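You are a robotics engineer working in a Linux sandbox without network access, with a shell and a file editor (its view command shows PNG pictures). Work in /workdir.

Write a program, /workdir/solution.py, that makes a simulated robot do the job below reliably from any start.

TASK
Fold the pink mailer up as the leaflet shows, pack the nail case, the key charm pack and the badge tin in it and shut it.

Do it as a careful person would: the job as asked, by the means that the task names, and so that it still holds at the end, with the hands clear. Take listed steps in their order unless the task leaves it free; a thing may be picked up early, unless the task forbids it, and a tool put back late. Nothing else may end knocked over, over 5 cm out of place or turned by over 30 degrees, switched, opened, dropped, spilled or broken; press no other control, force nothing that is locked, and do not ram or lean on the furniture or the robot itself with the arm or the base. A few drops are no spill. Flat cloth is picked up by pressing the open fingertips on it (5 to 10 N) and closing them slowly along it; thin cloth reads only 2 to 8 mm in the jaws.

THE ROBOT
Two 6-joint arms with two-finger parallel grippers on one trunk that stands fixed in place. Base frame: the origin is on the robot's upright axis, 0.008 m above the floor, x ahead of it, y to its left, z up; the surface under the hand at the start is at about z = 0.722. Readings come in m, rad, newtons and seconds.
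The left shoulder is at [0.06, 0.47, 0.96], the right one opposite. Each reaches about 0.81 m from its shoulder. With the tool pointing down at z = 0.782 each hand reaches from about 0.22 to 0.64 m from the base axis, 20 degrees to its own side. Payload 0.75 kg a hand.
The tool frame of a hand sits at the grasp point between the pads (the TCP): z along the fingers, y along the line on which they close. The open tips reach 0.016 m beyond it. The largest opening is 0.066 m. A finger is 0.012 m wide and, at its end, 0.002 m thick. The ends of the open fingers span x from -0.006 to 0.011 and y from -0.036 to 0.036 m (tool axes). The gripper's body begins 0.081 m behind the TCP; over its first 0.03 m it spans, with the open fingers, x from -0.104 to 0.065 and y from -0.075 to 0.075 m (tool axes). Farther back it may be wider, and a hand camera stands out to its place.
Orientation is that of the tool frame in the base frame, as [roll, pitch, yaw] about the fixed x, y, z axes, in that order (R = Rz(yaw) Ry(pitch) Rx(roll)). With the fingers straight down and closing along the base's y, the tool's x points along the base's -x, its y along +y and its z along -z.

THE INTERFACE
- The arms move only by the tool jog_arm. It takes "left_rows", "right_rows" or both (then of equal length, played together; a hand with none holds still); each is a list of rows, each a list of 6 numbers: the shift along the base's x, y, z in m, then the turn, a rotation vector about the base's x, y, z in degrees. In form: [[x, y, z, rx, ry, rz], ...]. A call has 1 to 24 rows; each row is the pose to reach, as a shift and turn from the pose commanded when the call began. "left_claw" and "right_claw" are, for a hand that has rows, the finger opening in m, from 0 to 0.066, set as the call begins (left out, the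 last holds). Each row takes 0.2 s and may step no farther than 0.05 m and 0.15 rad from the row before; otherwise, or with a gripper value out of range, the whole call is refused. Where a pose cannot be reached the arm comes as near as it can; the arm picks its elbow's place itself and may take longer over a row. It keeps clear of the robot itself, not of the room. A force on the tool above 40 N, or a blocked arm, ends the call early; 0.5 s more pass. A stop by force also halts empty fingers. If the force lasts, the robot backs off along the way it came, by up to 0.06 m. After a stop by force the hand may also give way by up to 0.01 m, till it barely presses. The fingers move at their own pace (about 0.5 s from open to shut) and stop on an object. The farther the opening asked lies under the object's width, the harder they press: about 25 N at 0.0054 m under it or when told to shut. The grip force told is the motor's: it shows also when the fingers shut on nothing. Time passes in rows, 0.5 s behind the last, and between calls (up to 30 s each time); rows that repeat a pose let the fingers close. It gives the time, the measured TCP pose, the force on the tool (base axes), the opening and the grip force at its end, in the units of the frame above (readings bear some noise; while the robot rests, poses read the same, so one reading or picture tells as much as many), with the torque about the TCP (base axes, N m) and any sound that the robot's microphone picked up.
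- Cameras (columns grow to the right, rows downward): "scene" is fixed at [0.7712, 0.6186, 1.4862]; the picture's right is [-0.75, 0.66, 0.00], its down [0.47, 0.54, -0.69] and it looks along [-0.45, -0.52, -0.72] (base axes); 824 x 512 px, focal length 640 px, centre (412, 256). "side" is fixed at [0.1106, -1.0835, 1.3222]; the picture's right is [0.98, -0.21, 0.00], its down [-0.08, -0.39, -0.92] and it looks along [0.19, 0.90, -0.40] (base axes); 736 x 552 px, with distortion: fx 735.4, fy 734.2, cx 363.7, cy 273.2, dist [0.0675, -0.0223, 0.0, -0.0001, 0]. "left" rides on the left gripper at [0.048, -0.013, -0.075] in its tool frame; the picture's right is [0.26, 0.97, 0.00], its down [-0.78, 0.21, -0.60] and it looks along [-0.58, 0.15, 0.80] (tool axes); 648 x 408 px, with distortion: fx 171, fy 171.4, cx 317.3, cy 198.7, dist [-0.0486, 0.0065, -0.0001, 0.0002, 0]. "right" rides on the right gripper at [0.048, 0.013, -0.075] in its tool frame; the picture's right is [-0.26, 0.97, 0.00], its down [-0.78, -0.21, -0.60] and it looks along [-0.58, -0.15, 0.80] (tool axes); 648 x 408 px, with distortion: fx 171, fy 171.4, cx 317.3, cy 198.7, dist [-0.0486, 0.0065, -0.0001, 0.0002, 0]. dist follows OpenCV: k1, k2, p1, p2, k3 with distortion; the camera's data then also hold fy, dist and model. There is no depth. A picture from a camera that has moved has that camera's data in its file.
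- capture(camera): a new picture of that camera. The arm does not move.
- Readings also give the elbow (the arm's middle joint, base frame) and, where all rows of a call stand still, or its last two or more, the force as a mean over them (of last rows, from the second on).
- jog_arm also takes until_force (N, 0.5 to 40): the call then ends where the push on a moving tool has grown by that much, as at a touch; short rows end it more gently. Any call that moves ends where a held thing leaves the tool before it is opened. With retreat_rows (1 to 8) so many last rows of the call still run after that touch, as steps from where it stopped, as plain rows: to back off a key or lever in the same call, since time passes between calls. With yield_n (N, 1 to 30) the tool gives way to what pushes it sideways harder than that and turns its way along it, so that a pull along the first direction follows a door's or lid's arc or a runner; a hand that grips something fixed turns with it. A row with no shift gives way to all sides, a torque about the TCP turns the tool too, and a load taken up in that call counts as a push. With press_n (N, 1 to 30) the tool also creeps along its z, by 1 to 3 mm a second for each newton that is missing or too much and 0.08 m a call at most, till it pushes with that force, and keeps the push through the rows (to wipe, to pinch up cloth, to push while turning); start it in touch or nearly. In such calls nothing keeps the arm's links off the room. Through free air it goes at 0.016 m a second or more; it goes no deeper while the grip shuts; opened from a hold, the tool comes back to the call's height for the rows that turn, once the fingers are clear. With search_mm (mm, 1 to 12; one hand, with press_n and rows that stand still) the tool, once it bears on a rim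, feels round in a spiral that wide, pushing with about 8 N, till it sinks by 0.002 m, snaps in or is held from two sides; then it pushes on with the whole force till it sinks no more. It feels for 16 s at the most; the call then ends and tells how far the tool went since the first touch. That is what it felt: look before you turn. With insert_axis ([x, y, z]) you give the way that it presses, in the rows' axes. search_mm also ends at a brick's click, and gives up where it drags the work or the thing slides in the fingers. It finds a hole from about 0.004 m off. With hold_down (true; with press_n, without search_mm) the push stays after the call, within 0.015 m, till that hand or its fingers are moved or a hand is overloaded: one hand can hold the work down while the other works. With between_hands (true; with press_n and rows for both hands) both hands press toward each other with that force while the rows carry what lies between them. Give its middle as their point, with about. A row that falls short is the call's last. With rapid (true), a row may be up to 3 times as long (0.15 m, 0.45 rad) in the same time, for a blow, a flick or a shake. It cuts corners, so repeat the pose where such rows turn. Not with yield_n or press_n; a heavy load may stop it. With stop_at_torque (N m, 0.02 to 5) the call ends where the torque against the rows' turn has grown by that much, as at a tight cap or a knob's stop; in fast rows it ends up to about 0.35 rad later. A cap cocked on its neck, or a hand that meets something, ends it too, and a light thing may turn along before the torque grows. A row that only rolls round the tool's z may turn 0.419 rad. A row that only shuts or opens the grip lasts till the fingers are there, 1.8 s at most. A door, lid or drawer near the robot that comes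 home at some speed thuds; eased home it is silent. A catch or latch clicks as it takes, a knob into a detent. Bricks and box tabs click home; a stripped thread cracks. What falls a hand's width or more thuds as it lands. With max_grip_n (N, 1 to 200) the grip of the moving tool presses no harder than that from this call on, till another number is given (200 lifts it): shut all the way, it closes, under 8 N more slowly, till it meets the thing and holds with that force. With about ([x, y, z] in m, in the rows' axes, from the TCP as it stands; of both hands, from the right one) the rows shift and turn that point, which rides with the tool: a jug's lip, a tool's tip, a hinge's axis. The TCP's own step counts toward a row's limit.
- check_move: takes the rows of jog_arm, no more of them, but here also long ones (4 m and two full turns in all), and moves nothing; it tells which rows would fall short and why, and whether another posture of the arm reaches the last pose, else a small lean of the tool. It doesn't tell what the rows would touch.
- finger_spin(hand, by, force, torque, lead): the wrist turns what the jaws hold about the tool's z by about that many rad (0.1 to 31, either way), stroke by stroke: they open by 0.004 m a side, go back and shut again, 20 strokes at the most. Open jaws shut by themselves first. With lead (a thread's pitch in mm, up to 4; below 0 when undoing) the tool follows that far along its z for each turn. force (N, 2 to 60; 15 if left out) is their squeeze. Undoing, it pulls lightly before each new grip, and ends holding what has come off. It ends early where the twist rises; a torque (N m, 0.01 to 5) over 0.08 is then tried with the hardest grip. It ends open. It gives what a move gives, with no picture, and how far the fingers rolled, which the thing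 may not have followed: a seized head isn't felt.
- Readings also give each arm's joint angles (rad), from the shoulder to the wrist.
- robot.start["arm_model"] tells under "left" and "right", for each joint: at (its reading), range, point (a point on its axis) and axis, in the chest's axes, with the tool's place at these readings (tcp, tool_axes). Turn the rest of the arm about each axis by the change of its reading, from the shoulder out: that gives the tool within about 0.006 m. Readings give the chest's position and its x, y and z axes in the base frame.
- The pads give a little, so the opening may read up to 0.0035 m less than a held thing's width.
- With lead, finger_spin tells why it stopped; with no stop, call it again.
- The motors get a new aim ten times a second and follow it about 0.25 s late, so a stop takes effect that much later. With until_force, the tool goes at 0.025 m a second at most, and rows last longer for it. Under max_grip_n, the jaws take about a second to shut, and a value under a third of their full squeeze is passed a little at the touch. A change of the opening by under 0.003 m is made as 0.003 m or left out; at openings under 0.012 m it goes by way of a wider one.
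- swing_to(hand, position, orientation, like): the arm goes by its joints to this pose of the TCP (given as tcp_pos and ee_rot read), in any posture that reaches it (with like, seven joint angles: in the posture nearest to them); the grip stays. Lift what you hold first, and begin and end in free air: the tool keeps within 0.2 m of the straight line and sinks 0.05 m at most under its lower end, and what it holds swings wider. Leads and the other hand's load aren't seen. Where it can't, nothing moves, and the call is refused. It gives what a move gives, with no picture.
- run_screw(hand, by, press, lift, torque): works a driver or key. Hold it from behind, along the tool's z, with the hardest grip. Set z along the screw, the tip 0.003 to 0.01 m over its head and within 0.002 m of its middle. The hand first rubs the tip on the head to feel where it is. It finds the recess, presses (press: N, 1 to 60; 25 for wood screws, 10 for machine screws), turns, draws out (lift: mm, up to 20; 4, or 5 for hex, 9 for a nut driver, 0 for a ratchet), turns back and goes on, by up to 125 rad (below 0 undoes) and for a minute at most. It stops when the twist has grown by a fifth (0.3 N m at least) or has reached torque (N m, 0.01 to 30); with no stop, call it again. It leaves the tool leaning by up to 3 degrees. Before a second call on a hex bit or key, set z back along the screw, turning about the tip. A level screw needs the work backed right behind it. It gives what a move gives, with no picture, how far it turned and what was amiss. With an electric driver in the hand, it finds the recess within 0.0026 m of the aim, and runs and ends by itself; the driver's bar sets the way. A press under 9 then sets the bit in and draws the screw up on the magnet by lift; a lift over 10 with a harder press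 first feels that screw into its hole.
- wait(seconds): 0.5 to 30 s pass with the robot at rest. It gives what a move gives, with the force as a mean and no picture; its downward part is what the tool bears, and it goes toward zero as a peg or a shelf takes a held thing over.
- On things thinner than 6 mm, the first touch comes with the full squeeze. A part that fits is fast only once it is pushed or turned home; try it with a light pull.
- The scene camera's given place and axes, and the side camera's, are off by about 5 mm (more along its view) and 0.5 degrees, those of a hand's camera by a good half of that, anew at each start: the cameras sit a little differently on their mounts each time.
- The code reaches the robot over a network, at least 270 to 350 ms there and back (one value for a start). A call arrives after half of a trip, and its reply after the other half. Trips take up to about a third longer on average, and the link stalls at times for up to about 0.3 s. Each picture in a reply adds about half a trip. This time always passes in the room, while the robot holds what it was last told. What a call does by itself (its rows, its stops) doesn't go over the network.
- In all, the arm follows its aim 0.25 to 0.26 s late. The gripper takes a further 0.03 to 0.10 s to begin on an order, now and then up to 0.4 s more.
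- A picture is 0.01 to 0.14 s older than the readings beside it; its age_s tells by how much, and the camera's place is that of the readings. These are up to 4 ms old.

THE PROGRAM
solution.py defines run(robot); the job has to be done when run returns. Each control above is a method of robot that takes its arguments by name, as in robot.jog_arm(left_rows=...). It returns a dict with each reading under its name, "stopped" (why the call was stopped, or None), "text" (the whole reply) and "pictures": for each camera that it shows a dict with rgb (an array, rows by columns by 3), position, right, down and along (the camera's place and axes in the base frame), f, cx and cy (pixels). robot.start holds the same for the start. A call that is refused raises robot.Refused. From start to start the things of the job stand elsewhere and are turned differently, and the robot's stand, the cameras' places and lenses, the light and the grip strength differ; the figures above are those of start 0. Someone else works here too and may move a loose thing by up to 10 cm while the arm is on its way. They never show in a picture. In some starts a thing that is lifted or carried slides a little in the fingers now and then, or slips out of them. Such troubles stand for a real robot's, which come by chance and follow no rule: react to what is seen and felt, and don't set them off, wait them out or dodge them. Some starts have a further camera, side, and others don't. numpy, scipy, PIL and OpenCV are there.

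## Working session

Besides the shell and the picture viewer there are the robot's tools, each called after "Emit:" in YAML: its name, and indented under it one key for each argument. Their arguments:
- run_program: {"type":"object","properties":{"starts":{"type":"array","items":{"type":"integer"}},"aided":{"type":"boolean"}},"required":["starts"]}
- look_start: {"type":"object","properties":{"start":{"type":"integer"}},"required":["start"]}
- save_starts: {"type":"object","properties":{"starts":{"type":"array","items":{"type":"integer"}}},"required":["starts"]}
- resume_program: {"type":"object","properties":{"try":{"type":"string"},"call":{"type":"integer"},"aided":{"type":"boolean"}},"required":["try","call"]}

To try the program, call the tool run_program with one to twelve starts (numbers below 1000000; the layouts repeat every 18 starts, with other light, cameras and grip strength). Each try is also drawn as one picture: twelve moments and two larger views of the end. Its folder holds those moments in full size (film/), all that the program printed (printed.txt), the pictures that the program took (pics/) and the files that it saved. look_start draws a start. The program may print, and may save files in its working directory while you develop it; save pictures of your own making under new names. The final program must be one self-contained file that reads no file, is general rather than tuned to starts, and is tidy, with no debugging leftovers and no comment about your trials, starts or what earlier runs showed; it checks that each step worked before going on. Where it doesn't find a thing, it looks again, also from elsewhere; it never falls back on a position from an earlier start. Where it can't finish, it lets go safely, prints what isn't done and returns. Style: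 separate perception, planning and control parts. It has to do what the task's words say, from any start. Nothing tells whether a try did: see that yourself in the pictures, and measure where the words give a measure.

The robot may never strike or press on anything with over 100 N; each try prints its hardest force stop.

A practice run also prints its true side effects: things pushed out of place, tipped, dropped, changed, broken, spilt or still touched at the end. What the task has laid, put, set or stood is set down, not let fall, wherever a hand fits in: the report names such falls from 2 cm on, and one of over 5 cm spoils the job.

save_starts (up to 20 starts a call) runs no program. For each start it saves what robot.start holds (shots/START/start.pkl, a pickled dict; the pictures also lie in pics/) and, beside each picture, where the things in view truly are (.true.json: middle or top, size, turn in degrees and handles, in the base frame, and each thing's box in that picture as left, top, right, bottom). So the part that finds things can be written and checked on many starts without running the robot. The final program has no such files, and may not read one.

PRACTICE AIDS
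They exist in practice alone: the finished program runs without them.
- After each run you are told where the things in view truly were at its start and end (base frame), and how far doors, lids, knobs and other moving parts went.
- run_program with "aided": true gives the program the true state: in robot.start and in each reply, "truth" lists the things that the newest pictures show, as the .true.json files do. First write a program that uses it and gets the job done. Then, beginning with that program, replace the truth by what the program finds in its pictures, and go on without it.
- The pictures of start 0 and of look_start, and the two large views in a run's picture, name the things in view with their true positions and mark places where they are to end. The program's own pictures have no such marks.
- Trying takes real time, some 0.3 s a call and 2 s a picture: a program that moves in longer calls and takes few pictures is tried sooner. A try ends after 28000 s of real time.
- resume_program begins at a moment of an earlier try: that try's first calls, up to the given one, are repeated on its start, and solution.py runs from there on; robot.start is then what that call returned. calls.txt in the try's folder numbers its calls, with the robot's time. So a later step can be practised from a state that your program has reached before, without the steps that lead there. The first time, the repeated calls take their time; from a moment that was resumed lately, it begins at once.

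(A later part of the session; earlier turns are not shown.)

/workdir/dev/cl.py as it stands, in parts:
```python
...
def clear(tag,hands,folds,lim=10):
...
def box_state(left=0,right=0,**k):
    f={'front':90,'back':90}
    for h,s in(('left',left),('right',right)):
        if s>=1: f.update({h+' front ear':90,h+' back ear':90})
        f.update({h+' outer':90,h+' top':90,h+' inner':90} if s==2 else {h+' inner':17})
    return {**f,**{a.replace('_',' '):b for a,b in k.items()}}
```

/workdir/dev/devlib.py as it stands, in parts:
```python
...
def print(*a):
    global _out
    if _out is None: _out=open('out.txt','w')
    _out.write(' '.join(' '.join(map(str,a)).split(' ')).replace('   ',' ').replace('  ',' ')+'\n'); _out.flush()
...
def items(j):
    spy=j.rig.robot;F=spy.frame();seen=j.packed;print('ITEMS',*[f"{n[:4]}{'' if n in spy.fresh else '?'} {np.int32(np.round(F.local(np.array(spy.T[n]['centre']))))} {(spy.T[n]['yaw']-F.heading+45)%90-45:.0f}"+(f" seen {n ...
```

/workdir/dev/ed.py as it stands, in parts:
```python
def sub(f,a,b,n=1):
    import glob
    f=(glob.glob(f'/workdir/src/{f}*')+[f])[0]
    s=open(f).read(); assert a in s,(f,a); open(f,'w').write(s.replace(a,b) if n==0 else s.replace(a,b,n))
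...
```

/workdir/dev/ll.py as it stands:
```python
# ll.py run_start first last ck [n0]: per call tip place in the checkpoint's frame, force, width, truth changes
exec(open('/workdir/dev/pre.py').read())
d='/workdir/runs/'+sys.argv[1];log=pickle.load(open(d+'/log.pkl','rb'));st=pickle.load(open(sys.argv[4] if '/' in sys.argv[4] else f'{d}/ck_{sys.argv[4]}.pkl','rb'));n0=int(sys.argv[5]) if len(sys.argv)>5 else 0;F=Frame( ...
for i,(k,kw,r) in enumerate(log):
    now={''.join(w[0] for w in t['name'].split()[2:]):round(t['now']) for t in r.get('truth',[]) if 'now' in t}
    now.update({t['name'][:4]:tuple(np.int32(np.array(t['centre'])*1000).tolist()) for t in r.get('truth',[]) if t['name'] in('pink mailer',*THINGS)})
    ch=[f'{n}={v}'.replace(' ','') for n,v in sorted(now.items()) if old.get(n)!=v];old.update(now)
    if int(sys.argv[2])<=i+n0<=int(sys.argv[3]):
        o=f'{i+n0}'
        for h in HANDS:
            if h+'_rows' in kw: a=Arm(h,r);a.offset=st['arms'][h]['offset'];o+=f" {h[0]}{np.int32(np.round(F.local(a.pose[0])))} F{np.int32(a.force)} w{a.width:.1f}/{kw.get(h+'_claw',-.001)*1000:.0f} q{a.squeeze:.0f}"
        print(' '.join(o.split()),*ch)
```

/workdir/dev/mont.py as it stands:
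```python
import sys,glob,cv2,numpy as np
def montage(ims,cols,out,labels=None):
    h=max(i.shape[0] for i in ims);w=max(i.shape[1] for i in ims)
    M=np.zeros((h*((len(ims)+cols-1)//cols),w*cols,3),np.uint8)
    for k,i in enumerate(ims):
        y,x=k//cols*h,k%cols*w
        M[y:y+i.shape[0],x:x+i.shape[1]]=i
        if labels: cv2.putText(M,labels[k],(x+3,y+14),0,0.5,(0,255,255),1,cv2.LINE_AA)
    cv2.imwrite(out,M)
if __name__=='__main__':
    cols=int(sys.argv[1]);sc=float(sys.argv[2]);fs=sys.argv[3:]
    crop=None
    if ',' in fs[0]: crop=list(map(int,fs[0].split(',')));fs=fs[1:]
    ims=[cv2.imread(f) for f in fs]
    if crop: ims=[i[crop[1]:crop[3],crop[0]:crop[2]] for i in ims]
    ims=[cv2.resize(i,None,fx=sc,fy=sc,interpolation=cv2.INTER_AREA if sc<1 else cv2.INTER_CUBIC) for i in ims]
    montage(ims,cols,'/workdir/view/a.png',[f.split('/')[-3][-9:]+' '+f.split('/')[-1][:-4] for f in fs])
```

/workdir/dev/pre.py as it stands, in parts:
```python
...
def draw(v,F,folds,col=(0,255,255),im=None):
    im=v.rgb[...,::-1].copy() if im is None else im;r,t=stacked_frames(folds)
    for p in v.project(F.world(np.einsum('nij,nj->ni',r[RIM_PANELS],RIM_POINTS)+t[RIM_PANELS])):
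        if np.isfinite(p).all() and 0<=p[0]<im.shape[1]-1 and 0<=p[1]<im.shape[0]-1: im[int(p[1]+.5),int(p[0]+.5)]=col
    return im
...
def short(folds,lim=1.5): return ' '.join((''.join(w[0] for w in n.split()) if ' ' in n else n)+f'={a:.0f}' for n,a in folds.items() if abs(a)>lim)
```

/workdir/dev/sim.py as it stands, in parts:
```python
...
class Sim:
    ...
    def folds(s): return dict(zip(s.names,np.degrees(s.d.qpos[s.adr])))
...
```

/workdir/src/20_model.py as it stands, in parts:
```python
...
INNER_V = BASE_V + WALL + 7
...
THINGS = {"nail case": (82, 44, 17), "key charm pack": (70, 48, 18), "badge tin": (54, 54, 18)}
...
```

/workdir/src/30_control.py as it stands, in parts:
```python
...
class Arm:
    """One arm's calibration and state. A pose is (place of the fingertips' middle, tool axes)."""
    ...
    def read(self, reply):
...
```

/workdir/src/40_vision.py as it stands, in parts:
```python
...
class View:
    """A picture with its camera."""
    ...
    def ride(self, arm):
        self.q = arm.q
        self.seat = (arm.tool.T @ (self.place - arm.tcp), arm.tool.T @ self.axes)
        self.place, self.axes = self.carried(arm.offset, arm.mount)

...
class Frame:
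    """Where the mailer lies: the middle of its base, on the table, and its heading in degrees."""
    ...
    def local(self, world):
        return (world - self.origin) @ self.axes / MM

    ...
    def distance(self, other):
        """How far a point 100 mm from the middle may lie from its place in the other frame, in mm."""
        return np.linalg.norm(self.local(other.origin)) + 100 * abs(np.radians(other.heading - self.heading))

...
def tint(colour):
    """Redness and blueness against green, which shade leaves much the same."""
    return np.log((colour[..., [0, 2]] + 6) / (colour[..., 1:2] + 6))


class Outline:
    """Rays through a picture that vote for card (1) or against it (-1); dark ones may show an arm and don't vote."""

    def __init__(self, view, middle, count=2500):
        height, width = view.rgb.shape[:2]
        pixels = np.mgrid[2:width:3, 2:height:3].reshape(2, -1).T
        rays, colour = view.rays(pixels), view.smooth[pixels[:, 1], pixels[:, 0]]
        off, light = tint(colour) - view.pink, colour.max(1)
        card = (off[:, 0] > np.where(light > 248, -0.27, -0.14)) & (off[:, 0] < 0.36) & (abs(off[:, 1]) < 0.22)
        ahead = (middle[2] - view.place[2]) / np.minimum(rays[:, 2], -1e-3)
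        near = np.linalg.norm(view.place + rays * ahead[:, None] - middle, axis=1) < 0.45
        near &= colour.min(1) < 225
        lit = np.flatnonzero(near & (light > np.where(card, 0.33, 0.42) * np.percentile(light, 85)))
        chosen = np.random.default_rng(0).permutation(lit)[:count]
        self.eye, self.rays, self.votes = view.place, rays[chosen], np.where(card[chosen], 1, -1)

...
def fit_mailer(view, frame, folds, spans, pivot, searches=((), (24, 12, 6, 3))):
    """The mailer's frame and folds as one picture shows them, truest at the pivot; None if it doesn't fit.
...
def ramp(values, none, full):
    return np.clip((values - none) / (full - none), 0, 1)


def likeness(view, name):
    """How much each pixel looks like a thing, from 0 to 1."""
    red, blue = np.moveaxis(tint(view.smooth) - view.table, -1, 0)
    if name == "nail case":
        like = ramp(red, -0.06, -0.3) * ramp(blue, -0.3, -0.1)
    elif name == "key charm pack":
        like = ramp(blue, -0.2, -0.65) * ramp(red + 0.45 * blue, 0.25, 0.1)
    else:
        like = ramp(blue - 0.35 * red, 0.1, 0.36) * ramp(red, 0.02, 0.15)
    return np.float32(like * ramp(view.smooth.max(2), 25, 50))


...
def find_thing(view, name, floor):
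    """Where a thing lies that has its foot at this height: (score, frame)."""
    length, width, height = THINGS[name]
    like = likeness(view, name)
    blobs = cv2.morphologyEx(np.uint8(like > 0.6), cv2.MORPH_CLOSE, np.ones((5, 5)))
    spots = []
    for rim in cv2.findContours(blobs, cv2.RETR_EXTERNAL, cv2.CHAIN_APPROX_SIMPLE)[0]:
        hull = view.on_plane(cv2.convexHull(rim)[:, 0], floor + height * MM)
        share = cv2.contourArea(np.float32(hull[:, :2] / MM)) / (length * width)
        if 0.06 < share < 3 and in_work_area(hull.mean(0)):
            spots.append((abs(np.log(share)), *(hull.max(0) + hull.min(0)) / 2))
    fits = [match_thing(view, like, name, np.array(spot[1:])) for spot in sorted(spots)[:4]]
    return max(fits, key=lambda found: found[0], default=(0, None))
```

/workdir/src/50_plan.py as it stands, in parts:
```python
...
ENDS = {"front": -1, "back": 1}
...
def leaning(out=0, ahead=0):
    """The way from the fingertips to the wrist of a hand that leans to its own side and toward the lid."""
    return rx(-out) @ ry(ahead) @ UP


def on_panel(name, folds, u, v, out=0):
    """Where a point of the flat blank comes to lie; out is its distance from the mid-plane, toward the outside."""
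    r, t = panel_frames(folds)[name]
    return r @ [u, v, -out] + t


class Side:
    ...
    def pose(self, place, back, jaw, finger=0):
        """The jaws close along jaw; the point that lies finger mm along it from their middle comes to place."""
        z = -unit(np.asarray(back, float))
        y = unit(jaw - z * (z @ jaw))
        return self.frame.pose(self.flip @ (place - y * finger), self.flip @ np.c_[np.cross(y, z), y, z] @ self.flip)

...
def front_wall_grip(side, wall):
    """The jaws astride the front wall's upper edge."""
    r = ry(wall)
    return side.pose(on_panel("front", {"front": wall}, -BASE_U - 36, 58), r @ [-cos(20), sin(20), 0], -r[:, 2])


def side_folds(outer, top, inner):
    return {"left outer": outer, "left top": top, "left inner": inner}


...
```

```bash
cd /workdir && python3 dev/ll.py 043_start0 506 513 13; python3 dev/ll.py 043_start3 455 463 13; python3 dev/ll.py 043_start17 506 519 13; python3 - <<'EOF'
import pickle
log=pickle.load(open('/workdir/runs/043_start0/log.pkl','rb'))
import numpy as np
print(np.round(log[512][1]['left_rows'],3)[[0,3,6,8,9,10,12,16]])
print([t for t in log[510][2]['truth']+log[511][2]['truth'] if t['name']=='badge tin'])
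st=pickle.load(open('/workdir/runs/043_start0/ck_13.pkl','rb'));print(st['F'])
EOF
grep -A12 '^STEP 12' runs/043_start3/out.txt | cut -c1-200 | tail -10; python3 dev/mont.py 2 1 runs/043_start3/c44[4-7]_right.png runs/043_start3/c463_left.png
```

```text
506 l[-141 395 45] F[ 2 -2 7] w65.6/66 q0
507
508 l[-140 394 10] F[-7 4 7] w65.6/66 q0
509 l[-139 393 9] F[-4 1 5] w52.0/0 q12 badg=(251,390,731)
510 l[-140 394 17] F[ 8 -3 -12] w52.0/-1 q12 badg=(250,391,738)
511 badg=(250,391,739)
512 l[-67 319 33] F[-1 2 0] w17.2/-1 q0 badg=(302,344,731)
455 l[ 31 405 46] F[3 0 6] w65.9/66 q0
456
457 l[ 30 404 10] F[-6 4 6] w65.9/66 q0
458 l[ 31 403 9] F[-7 3 5] w52.1/0 q11
459 l[ 30 404 15] F[ 3 0 -10] w52.1/-1 q11 badg=(399,415,746)
460 badg=(398,415,746)
461 l[-16 171 85] F[-8 11 0] w52.1/-1 q11 badg=(366,178,815)
462 l[-17 -1 87] F[-10 21 0] w52.1/-1 q11 badg=(375,6,817)
463
506 l[-114 429 48] F[2 0 7] w65.8/66 q0
507
508 l[-115 431 11] F[-1 2 6] w65.8/66 q0
509 l[-114 429 10] F[-2 1 3] w52.3/0 q12 badg=(258,428,741)
510 l[-114 429 18] F[ 7 -3 -11] w52.3/-1 q13 badg=(258,428,749)
511
512 l[-17 171 84] F[-7 10 0] w52.3/-1 q12 badg=(364,176,816)
513 l[-17 0 86] F[-9 20 0] w52.3/-1 q12 badg=(372,5,819)
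514
515 l[ 0 -2 33] F[-8 14 3] w52.3/-1 q13 badg=(389,4,765)
516 l[ 6 -4 19] F[-7 12 2] w52.3/-1 q12 badg=(395,2,752)
517
518 l[ 7 -5 19] F[-2 3 3] w59.3/59 q0 badg=(395,2,744) key=(390,59,744) nail=(395,-54,744)
519 l[-17 -3 91] F[ 6 -11 -5] w59.3/-1 q0 key=(390,60,744)
[[-1.0000e-03  1.0000e-03  2.0000e-02  1.0300e-01  1.0500e-01 -2.6000e-02]
 [ 2.1000e-02 -1.9000e-02  1.5000e-02 -1.5340e+00 -1.6400e-01 -1.6316e+01]
 [ 4.8000e-02 -4.7000e-02  1.4000e-02 -3.2210e+00 -1.0530e+00 -4.0004e+01]
 [ 6.5000e-02 -6.7000e-02  1.5000e-02 -3.4390e+00 -1.7400e+00 -5.5844e+01]
 [ 7.2000e-02 -7.8000e-02  1.5000e-02 -3.2590e+00 -2.1040e+00 -6.3770e+01]
 [ 8.0000e-02 -8.8000e-02  1.6000e-02 -3.0430e+00 -2.4870e+00 -7.1691e+01]
 [ 9.4000e-02 -1.1100e-01  1.7000e-02 -1.4820e+00 -3.1890e+00 -8.7503e+01]
 [ 1.1800e-01 -1.5700e-01  2.2000e-02  3.9950e+00 -4.4800e+00 -1.1886e+02]]
[{'name': 'badge tin', 'centre': [0.25, 0.391, 0.738], 'size': [0.054, 0.054, 0.018], 'yaw': -46.0, 'tilt': 0, 'foot_top_z': [0.729, 0.747]}, {'name': 'badge tin', 'centre': [0.25, 0.391, 0.739], 'size': [0.054, 0.054, 0.018], 'yaw': -46.0, 'tilt': 0, 'foot_top_z': [0.73, 0.748]}]
(array([0.39654311, 0.00306221, 0.72219187]), np.float64(1.979153239905858))
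437 picked key charm pack t900 (393,6,4) |
440 trim r [37.0, 0.75] d[ 0.4 -2.4 -4.9] -0.7 li:90/51 lo:91/43 rt:90/82 lt:90/55 ri:90/97
443 lowered key charm pack t912 (393,6,4) | r w46 q14 F[ -9 -16 6] e[1 0 3]
447 trim r [65.0, 0.87] d[ 0.4 0.7 -2.2] -0.9 rt:90/82 ri:90/97 rfe:85/90 ro:85/90 li:90/51
STEP 13 pack the key charm pack t922 (393,6,4) bw=88 fw=90 lbe=87 lfe=89 liw=51 low=43 lwt=55 rbe=90 rfe=90 riw=97 row=90 rwt=82 call 448
ITEMS nail [ 2 -54 11] -1; key [ 1 50 12] 0 seen [ 2 50] -0; badg [ 35 406 9] 13;
452 survey l [234.0, 0.88] d[-0.5 -0.8 -2.2] -1.0 rt:89/82 rfe:85/90 ri:90/97 rbe:82/90 li:90/51 lt:90/55 (393,6,4) 
460 picked badge tin t942 (393,6,4) | r w66 q0 F[ 9 12 0] e[ 1 -1 0]
463 trim l [49.0, 0.8] d[ 0.9 -2.9 -2.6] -0.8 rt:89/82 li:90/51 ri:90/97 rfe:85/90 rbe:82/90
EXC KeyError('nail case') pack:1686 berth:1664 call 463
```

View /workdir/view/a.png

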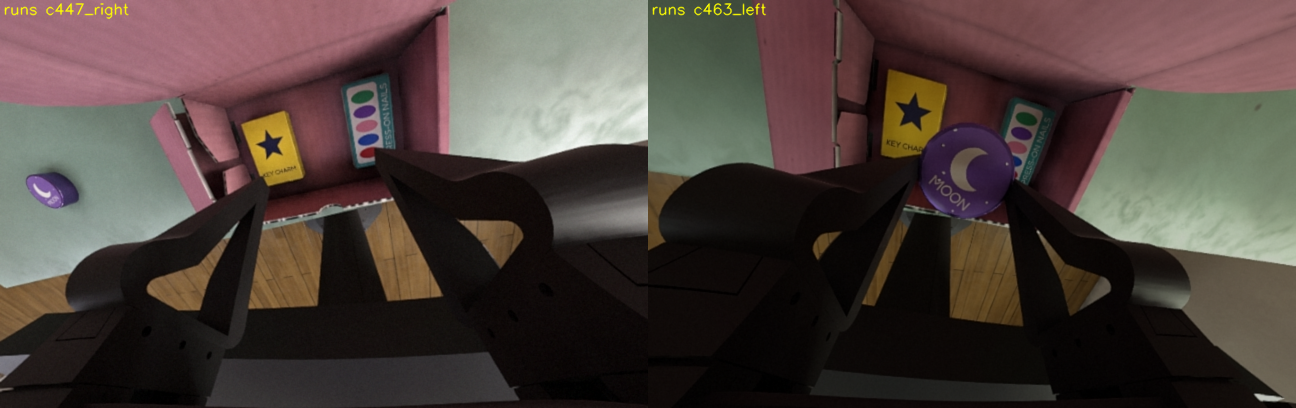

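```bash
cd /workdir; for s in 0 3 17; do echo == $s; grep -E ' (survey|trim) ' runs/043_start$s/out.txt | awk '{printf "%s%s%s ", substr($2,1,1), $4,$5}' | tr -d '[]' | sed 's/\.0,0//g'; echo; done; for s in 0 17; do sed -n '/^STEP 3/,/^STEP 7/p' runs/043_start$s/out.txt | grep -vE 'trim|STEP' | cut -c1-150; done; python3 - <<'EOF'
import pickle
for s in (0,3,17):
    log=pickle.load(open(f'/workdir/runs/043_start{s}/log.pkl','rb'))
    print(s,[(i,round(r[h+'_grip_width']*1000,1),r[h+'_finger_force']) for i,(k,kw,r) in enumerate(log) for h in('left','right') if kw.get(h+'_claw') in(.009,.01)])
EOF
```

```text
== 0
s273.96 s309.94 s314.96 s308.95 t122.99 s254.96 s280.97 t120.99 t126.99 t80.99 s248.96 t113.97 t118.98 s244.96 t117.98 s274.94 s270.95 s254.97 s291.97 s270.95 s315.94 s245.96 s287.94 s282.95 s263.95 s249.95 s329.94 s297.94 s313.97 s282.94 s204.96 s275.93 s283.95 t53.86 t65.93 s278.89 t41.75 t68.87 s239.89 
== 3
s254.97 s265.97 s268.97 s240.96 t113.99 s207.97 s253.98 t84.99 t68.99 s261.94 t115.96 t117.97 s246.97 t99.99 s255.97 s263.97 s229.96 s270.97 s272.96 s293.95 s230.98 s293.97 s282.98 s228.98 s257.96 s341.96 s304.97 s304.96 s271.95 s221.97 s283.98 s309.96 t37.86 t62.94 s309.91 t37.75 t65.87 s234.88 t49.8 
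== 17
s260.97 s303.97 s305.96 s305.97 t112.99 s247.96 s292.97 t138.0,1.0 t70.99 s278.97 t117.97 t124.98 s280.96 t121.97 t129.99 s278.95 s283.94 s264.96 s313.97 s282.96 s331.96 s246.97 s287.97 s286.96 s232.96 s264.97 s345.97 s319.94 s319.95 s314.97 s304.95 s369.97 s368.95 t61.86 t91.93 s373.9 t59.78 t96.89 s358.85 t72.81 t98.85 s366.83 s309.8 s373.79 s389.78 s424.74 s323.73 s355.79 s374.81 s433.73 s454.95 
179 survey l [254.0, 0.96] d[-4.4 1.4 1.5] 0.4 (334,4,3) lbe=18
 C:q10/w54.0 11:q9/w53.6 22:q10/w53.0 33:q8/w52.4 44:q9/w52.0 
185 ear gripped t401 (334,4,3) lbe=44 | l w2 q25 F[-8 6 6] e[1 0 0] r w66 q0 F[ 5 5 18] e[0 1 0]
198 back crept t457 (411,0,-2) bw=63 lbe=-32 rbe=-27 | l w5 q25 F[11 -1 -5] e[9 3 7] r w66 q0 F[10 4 19] e[-1 0 1]
208 survey l [280.0, 0.97] d[-4.5 1.6 1.5] 0.5 (411,0,-2) bw=83 lbe=-5 rbe=-13
 C:q10/w60.2 8:q9/w60.2 16:q9/w60.2 24:q9/w60.2 32:q0/w14.4 C:q9/w64.0 8:q8/w63.8 16:q10/w63.4 24:q9/w63.0 32:q10/w59.6 
241 front 168 t547 (423,-3,-4) bw=79 fw=144 lfe=-14 rfe=-14 | l w55 q0 F[-14 22 18] e[-3 -7 14] r w0 q20 F[10 3 18] e[ 3 -2 1]
247 survey l [248.0, 0.96] d[-4.1 1.8 4.2] 0.0 (423,-3,-4) fw=78 lfe=-3 rfe=-3
270 survey l [244.0, 0.96] d[-4.6 1.5 0.8] 0.4 (428,-9,-4) liw=17
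284 survey r [274.0, 0.94] d[-3.5 2. 1.3] 0.3 (427,-9,-4) riw=17
182 survey l [247.0, 0.96] d[ 5.2 -1.9 0.6] -0.2 (341,8,6) lbe=18
 C:q9/w53.8 11:q8/w53.3 22:q9/w53.0 33:q9/w52.3 44:q9/w51.7 
188 ear gripped t397 (341,8,6) lbe=44 | l w2 q33 F[-3 4 4] e[ 2 1 -1] r w66 q0 F[ 6 6 20] e[-1 1 0]
201 back crept t451 (401,3,-2) bw=63 lbe=-34 rbe=-28 row=-2 | l w5 q33 F[ 8 0 -3] e[8 3 8] r w66 q0 F[10 6 18] e[ 0 -1 -1]
211 survey l [292.0, 0.97] d[ 5. -1.1 0.6] 0.2 (401,2,-2) bw=83 lbe=-7 rbe=-14 row=0
 C:q9/w61.9 8:q9/w61.6 16:q8/w61.4 24:q9/w60.8 32:q9/w59.8 
233 front 168 t522 (405,-2,-2) fw=143 lfe=-12 rfe=-12 | l w55 q0 F[-14 21 16] e[-6 -8 14] r w0 q26 F[11 5 16] e[ 2 -5 0]
239 survey l [278.0, 0.97] d[ 5.1 -1.2 0.3] -0.3 (405,-2,-2) fw=78 lfe=-1 rfe=-1
261 survey l [280.0, 0.96] d[ 5.1 -1.2 -0.5] -0.0 (408,-7,-2) liw=17
285 survey r [278.0, 0.95] d[ 6.6 -2.2 -1.2] -0.3 (410,-4,-2) riw=20
0 [(300, 8.8, 0.5), (308, 8.8, 1.0), (335, 8.8, 0.6), (343, 9.0, 1.2)]
3 [(256, 8.4, 0.0), (264, 8.8, 0.7), (291, 9.7, 0.2), (299, 6.1, 3.6)]
17 [(301, 8.6, 0.2), (309, 8.6, 0.9), (336, 8.3, 0.8), (344, 12.2, 0.9), (546, 8.8, 1.5), (569, 10.4, 1.4)]
```

```bash
cd /workdir && python3 dev/ll.py 043_start17 244 284 5 | grep '/0\|/-1 q[1-9]' | awk '{printf "%s:%s ", $1, $0}' | grep -oE '[0-9]+:|w[0-9.]+|iw=[0-9]+' | tr '\n' ' '; echo; cat > /tmp/p5.py <<'EOF'
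exec(open('/workdir/dev/ed.py').read())
sub('40','''        near &= colour.min(1) < 225
''','''        near &= (colour.min(1) < 225) & (card | (sum(likeness(colour, view.table, name) for name in THINGS) < 0.6))
''')
sub('40','''def likeness(view, name):
    """How much each pixel looks like a thing, from 0 to 1."""
    red, blue = np.moveaxis(tint(view.smooth) - view.table, -1, 0)''','''def likeness(colour, table, name):
    """How much each pixel looks like a thing, from 0 to 1, given the table's tint."""
    red, blue = np.moveaxis(tint(colour) - table, -1, 0)''')
sub('40','ramp(view.smooth.max(2), 25, 50)','ramp(colour.max(-1), 25, 50)')
sub('40','like = likeness(view, name)','like = likeness(view.smooth, view.table, name)')
sub('40','''"""Rays through a picture that vote for card (1) or against it (-1); dark ones may show an arm and don't vote."""''','''"""Rays through a picture that vote for card (1) or against it (-1), but for those that may show an arm or a thing."""''')
open('/workdir/dev/pre.py','a').write('''

def runviews(d,kind='survey',n0=0):
    """(step, view, frame, folds, truth) for the logged surveys of a whole run"""
    log=pickle.load(open(d+'/log.pkl','rb'));step=0;want={}
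    for l in open(d+'/out.txt'):
        w=l.split()
        if w and w[0]=='STEP': step=int(w[1])+1
        elif len(w)>1 and w[1]==kind: want[int(w[0])]=step
    T={}
    for i,(k,kw,r) in enumerate(log):
        T.update({t['name']:t for t in r.get('truth',[])})
        if k!='capture': last=r
        elif i+n0 in want and want[i+n0]>3:
            st=pickle.load(open(f'{d}/ck_{want[i+n0]-1}.pkl','rb'));h=kw['camera'];a=Arm(h,last);a.offset,a.mount=st['arms'][h]['offset'],st['arms'][h]['mount']
            v=View(r['pictures'][h],h);v.ride(a);v.table,v.pink,v.n,v.tip=st['job']['table'][h],st['job']['pink'][h],i+n0,a.pose[0];m=T['pink mailer'];s3=pickle.load(open(f'{d}/ck_3.pkl','rb'));m3=s3['T']['pink mailer']
            F=Frame(s3['F'][0]+np.r_[np.subtract(m['centre'],m3['centre'])[:2],0],s3['F'][1]+m['yaw']-m3['yaw'])
            yield want[i+n0],v,F,{n[12:].replace('lid wing','wing').replace('wall top','top').replace(' wall','').replace(' flap',''):t['now'] for n,t in T.items() if 'now' in t},dict(T)
''')
EOF
python3 /tmp/p5.py; cat > /tmp/t1.py <<'EOF'
exec(open('/workdir/dev/pre.py').read())
for s in (0,17):
  for step,v,F,T,_ in runviews(f'/workdir/runs/043_start{s}'):
    h=v.name;folds=dict(T)
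    if step in(8,9): sp={f'{h} {w} ear':(-20,100) for w in ENDS}
    elif step in(11,) : sp={f'{h} outer':(0,90)}
    elif step in(15,16): sp={f'{h} wing':(0,100),'tuck':(0,90)}
    elif step==17: sp={'lid':(0,92)}
    else: continue
    folds.update({n:88 if n!='tuck' else 55 for n in sp});t=time.time()
    a,b,f,g=fit_mailer(v,F,folds,sp,F.origin);print(s,step,h[0],a,f'{b:.2f}',*[f'{g[n]:.0f}/{T.get(n,0):.0f}' for n in sp],f'{f.distance(F):.1f}',end=' | ')
  print(time.time()-t)
EOF
python3 /tmp/t1.py
```

```text
245: w54.6 iw=1 253: w59.5 iw=1 254: w59.3 iw=11 255: w59.0 iw=22 256: w58.5 iw=32 257: w58.2 iw=43 267: w57.2 iw=1 268: w56.9 iw=11 269: w56.9 iw=22 277: w62.4 iw=5 278: w61.9 iw=16 279: w61.6 iw=24 280: w58.0 iw=37 281: w58.0 iw=48 
0 8 r 278 0.95 -3/-3 -14/-13 1.8 | 0 8 l 239 0.96 87/-3 -5/-5 1.4 | 0 8 l 300 0.95 87/92 88/88 2.0 | 0 9 r 276 0.94 -3/-3 -13/-13 1.2 | 0 9 l 315 0.95 87/92 89/88 1.8 | 0 9 r 211 0.96 87/-3 88/-13 1.8 | 0 9 r 279 0.96 85/91 95/90 1.2 | 0 11 l 327 0.96 -0/0 2.3 | 0 11 r 277 0.93 89/90 2.7 | 0 11 l 305 0.97 -0/0 1.1 | 0 11 l 278 0.95 47/48 2.7 | 0 11 l 249 0.97 48/47 3.6 | 0.21500253677368164
17 8 r 283 0.97 -1/-1 -14/-14 1.2 | 17 8 l 246 0.98 87/-1 -7/-7 2.5 | 17 8 l 312 0.97 86/92 88/90 1.2 | 17 9 r 281 0.95 -1/-1 -14/-14 1.4 | 17 9 l 331 0.95 86/92 88/90 0.8 | 17 9 r 231 0.98 87/-1 -14/-14 0.7 | 17 9 r 288 0.97 86/90 88/90 0.9 | 17 11 l 345 0.95 0/0 1.8 | 17 11 r 308 0.93 86/90 3.6 | 17 11 l 319 0.97 0/0 2.0 | 17 11 l 316 0.96 44/46 2.4 | 17 11 l 297 0.96 84/90 4.6 | 17 15 r 336 0.92 2/0 4/0 5.5 | 17 15 l 287 0.90 2/0 5/0 4.4 | 17 15 l 365 0.83 90/88 54/54 6.2 | 17 16 r 359 0.84 1/0 55/54 3.2 | 17 16 l 401 0.86 89/88 55/54 6.4 | 17 16 r 302 0.85 2/0 55/54 1.7 | 17 16 r 328 0.86 92/89 54/54 1.0 | 17 17 r 367 0.87 3/0 3.4 | 17 17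 l 410 0.87 2/0 4.3 | 17 17 l 445 0.92 86/91 7.2 | 0.21554946899414062
```

```bash
cd /workdir && sed -n '/^STEP 11/,$p' runs/043_start17/out.txt | grep -vE 'STEP|ITEMS' | sed -E 's/ (rt|lt|ri|li|rfe|lfe|rbe|lbe):[0-9]+\/[0-9]+//g' | cut -c1-135; python3 dev/ll.py 043_start17 266 272 6; cat > /tmp/t2.py <<'EOF'
exec(open('/workdir/dev/pre.py').read())
ims=[]
for step,v,F,T,_ in runviews(f'/workdir/runs/043_start17'):
    if step==15 and len(ims)<2:
        a,b,f,g=fit_mailer(v,F,T,{},F.origin);print(F.local(f.origin),short({n:g[n]-T.get(n,0) for n in g}));ims.append(cv2.resize(draw(v,F,T)[60:300,180:480],None,fx=2,fy=2,interpolation=0))
montage(ims,2,'/workdir/view/a.png')
EOF
python3 /tmp/t2.py
```

```text
453 survey r [369.0, 0.97] d[ 3.2 -3.1 -1.2] -0.8 (392,5,3) 
457 survey r [368.0, 0.95] d[ 3. -3.6 -1.2] -0.8 (392,5,3) 
465 picked nail case t963 (392,5,3) |
468 trim r [61.0, 0.86] d[ 3.8 -1.5 0.5] -0.7
471 lowered nail case t974 (392,5,3) | r w43 q11 F[-2 -2 5] e[0 1 1]
475 trim r [91.0, 0.93] d[ 3.4 -2. 0.4] -0.4
480 survey r [373.0, 0.9] d[ 2.9 -3.4 0.4] -0.7 (392,5,3) 
488 picked key charm pack t1003 (392,5,3) |
491 trim r [59.0, 0.78] d[ 3.9 -0.4 -0.1] -0.3
494 lowered key charm pack t1016 (392,5,3) | r w46 q12 F[-10 -17 4] e[1 0 4]
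498 trim r [96.0, 0.89] d[ 3.9 -0.9 -0.4] -0.5
503 survey l [358.0, 0.85] d[ 1.3 -1. -0.4] -0.5 (392,5,3) 
511 picked badge tin t1047 (392,5,3) | r w66 q0 F[11 12 -2] e[-4 -1 -2]
514 trim l [72.0, 0.81] d[ 3.4 -3. -0.4] -0.5
517 lowered badge tin t1058 (392,5,3) | l w52 q12 F[-7 12 2] e[2 0 1] r w66 q0 F[10 12 -2] e[-4 -1 -2]
521 trim l [98.0, 0.85] d[ 3.6 -2.5 -0.1] -0.4
524 survey r [366.0, 0.83] d[ 3. -3.5 -0.1] -0.7 (392,5,3) 
530 survey l [309.0, 0.8] d[ 2.6 -0.3 -0.1] -0.3 (392,5,3) 
535 tuck gripped t1097 (392,5,3) l=2 | l w2 q33 F[-11 8 2] e[ 0 -1 4] r w9 q33 F[ 2 4 14] e[2 1 2]
538 tuck 112 t1104 (393,4,2) tf=109 | l w2 q33 F[-9 5 8] e[-2 -2 -1] r w9 q33 F[ 2 5 14] e[2 1 2]
547 wing pinched t1125 (392,4,3) llw=162 l=-0 tf=54 | l w9 q2 F[-12 7 6] e[1 2 2] r w9 q33 F[ 2 4 14] e[2 1 2]
551 survey l [373.0, 0.79] d[ 1.4 -1. -0.1] -0.6 (392,4,3) llw=88
556 survey r [389.0, 0.78] d[ 4. -2.3 -0.1] -0.8 (393,4,3) 
558 survey l [424.0, 0.74] d[ 1.4 -1.2 -0.1] -0.8 (393,4,3) 
564 survey r [323.0, 0.73] d[ 3.6 -1.7 -0.1] -0.7 (393,4,3) 
570 wing pinched t1170 (392,4,2) rlw=162 | l w8 q33 F[ 4 -8 12] e[-1 -1 2] r w10 q1 F[-10 -5 6] e[ 1 -1 3]
574 survey r [355.0, 0.79] d[ 2.8 -2.2 -0.1] 0.1 (392,4,2) rlw=89
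576 survey r [374.0, 0.81] d[ 2.5 -2.2 -0.1] 0.1 (392,4,2) 
582 survey l [433.0, 0.73] d[ 1.8 -0.6 -0.1] 0.1 (385,62,0) 
590 lid 53 118 t1205 (388,61,1) l=51 tf=113 | l w49 q2 F[ 8 -9 0] e[ 1 -3 6]
593 lid 69 113 t1208 (391,62,0) l=67 tf=105 | l w54 q0 F[ 0 -1 10] e[ 2 -2 6]
598 lid pressed t1216 (386,66,1) l=91 tf=88 | l w66 q1 F[ 1 0 11] e[2 0 1]
603 survey l [454.0, 0.95] d[ 1.3 0.4 -0.1] -0.1 lw:85/89 l:86/91 (386,66,1) 
266 r[ -10 -204 2] F[ 4 1 17] w65.8/-1 q0
267 r[ -10 -201 2] F[-7 -7 17] w57.2/0 q8 pink=(408,-8,734) riw=1
268 r[ -10 -200 8] F[ -9 -10 20] w56.9/-1 q8 riw=11
269 r[ -10 -198 14] F[-11 -12 22] w56.9/-1 q9 riw=22
270 r[ -11 -195 14] F[-8 -9 10] w38.7/-1 q0 pink=(407,-14,734) riw=3 rwt=-2
271 r[ -9 -196 22] F[ 7 7 -8] w66.0/66 q0 pink=(410,-5,734) riw=4
272 r[ -10 -204 46] F[12 9 -7] w66.0/-1 q0
[-1.9 -1.4  1.3] front=2
[-0.8  0.2  0.1] 
```

View /workdir/view/a.png

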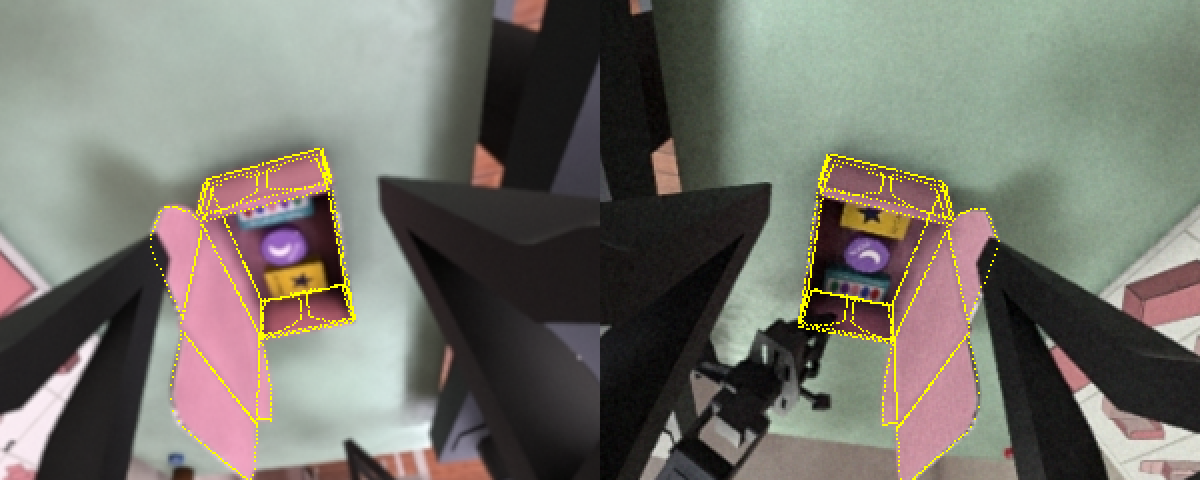

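```bash
cd /workdir && cat > /tmp/c1.py <<'EOF'
exec(open('/workdir/dev/cl.py').read())
for lean in (-5,-10,-13):
  for ang,w in(((90,70,93),26),((90,68,112),12)):
    place=on_panel("left inner", side_folds(*ang), -23, INNER_V+51, 2)
    p=L.pose(place,leaning(lean,-5),-V,w/2)
    clear(f'{lean} {w}',{'left':(p,w),'right':(front_wall_grip(R,90),3)},box_state(1,2,left_outer=90,left_top=ang[1],left_inner=ang[2]),5)
EOF
python3 /tmp/c1.py
```

```text
-5 26 lq[ 78  8 56 122] rq[ 97 23 34 120] Lf0/Linner:0 Lf1/Lfront ear:4 Lf1/Louter:1 Lf1/Ltop:2 Rf0/Rtop:2 Rf0/Rinner:2 Rf1/front:-31
-5 12 lq[ 80  8 55 122] rq[ 97 23 34 120] Lf0/Linner:1 Lf1/Louter:2 Lf1/Ltop:3 Rf0/Rtop:2 Rf0/Rinner:2 Rf1/front:-31
-10 26 lq[ 73 11 63 120] rq[ 97 23 34 120] Lf0/front:4 Lf1/Lfront ear:0 Lf1/Louter:-3 Lf1/Ltop:-2 Lf1/Linner:3 Rf0/Rtop:2 Rf0/Rinner:2 Rf1/front:-31
-10 12 lq[ 75 11 62 120] rq[ 97 23 34 120] Lf0/front:3 Lf0/Lfront ear:4 Lf0/Linner:1 Lf1/Lfront ear:1 Lf1/Louter:-3 Lf1/Ltop:-2 Lf1/Linner:4 Rf0/Rtop:2 Rf0/Rinner:2 Rf1/front:-31
-13 26 lq[ 70 12 68 119] rq[ 97 23 34 120] Lf0/front:4 Lf0/Linner:0 Lf1/Lfront ear:-2 Lf1/Louter:-6 Lf1/Ltop:-5 Lf1/Linner:1 Rf0/Rtop:2 Rf0/Rinner:2 Rf1/front:-31
-13 12 lq[ 72 12 66 119] rq[ 97 23 34 120] Lf0/front:2 Lf0/Lfront ear:4 Lf0/Linner:1 Lf1/Lfront ear:-1 Lf1/Louter:-5 Lf1/Ltop:-4 Lf1/Linner:1 Rf0/Rtop:2 Rf0/Rinner:2 Rf1/front:-31
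```

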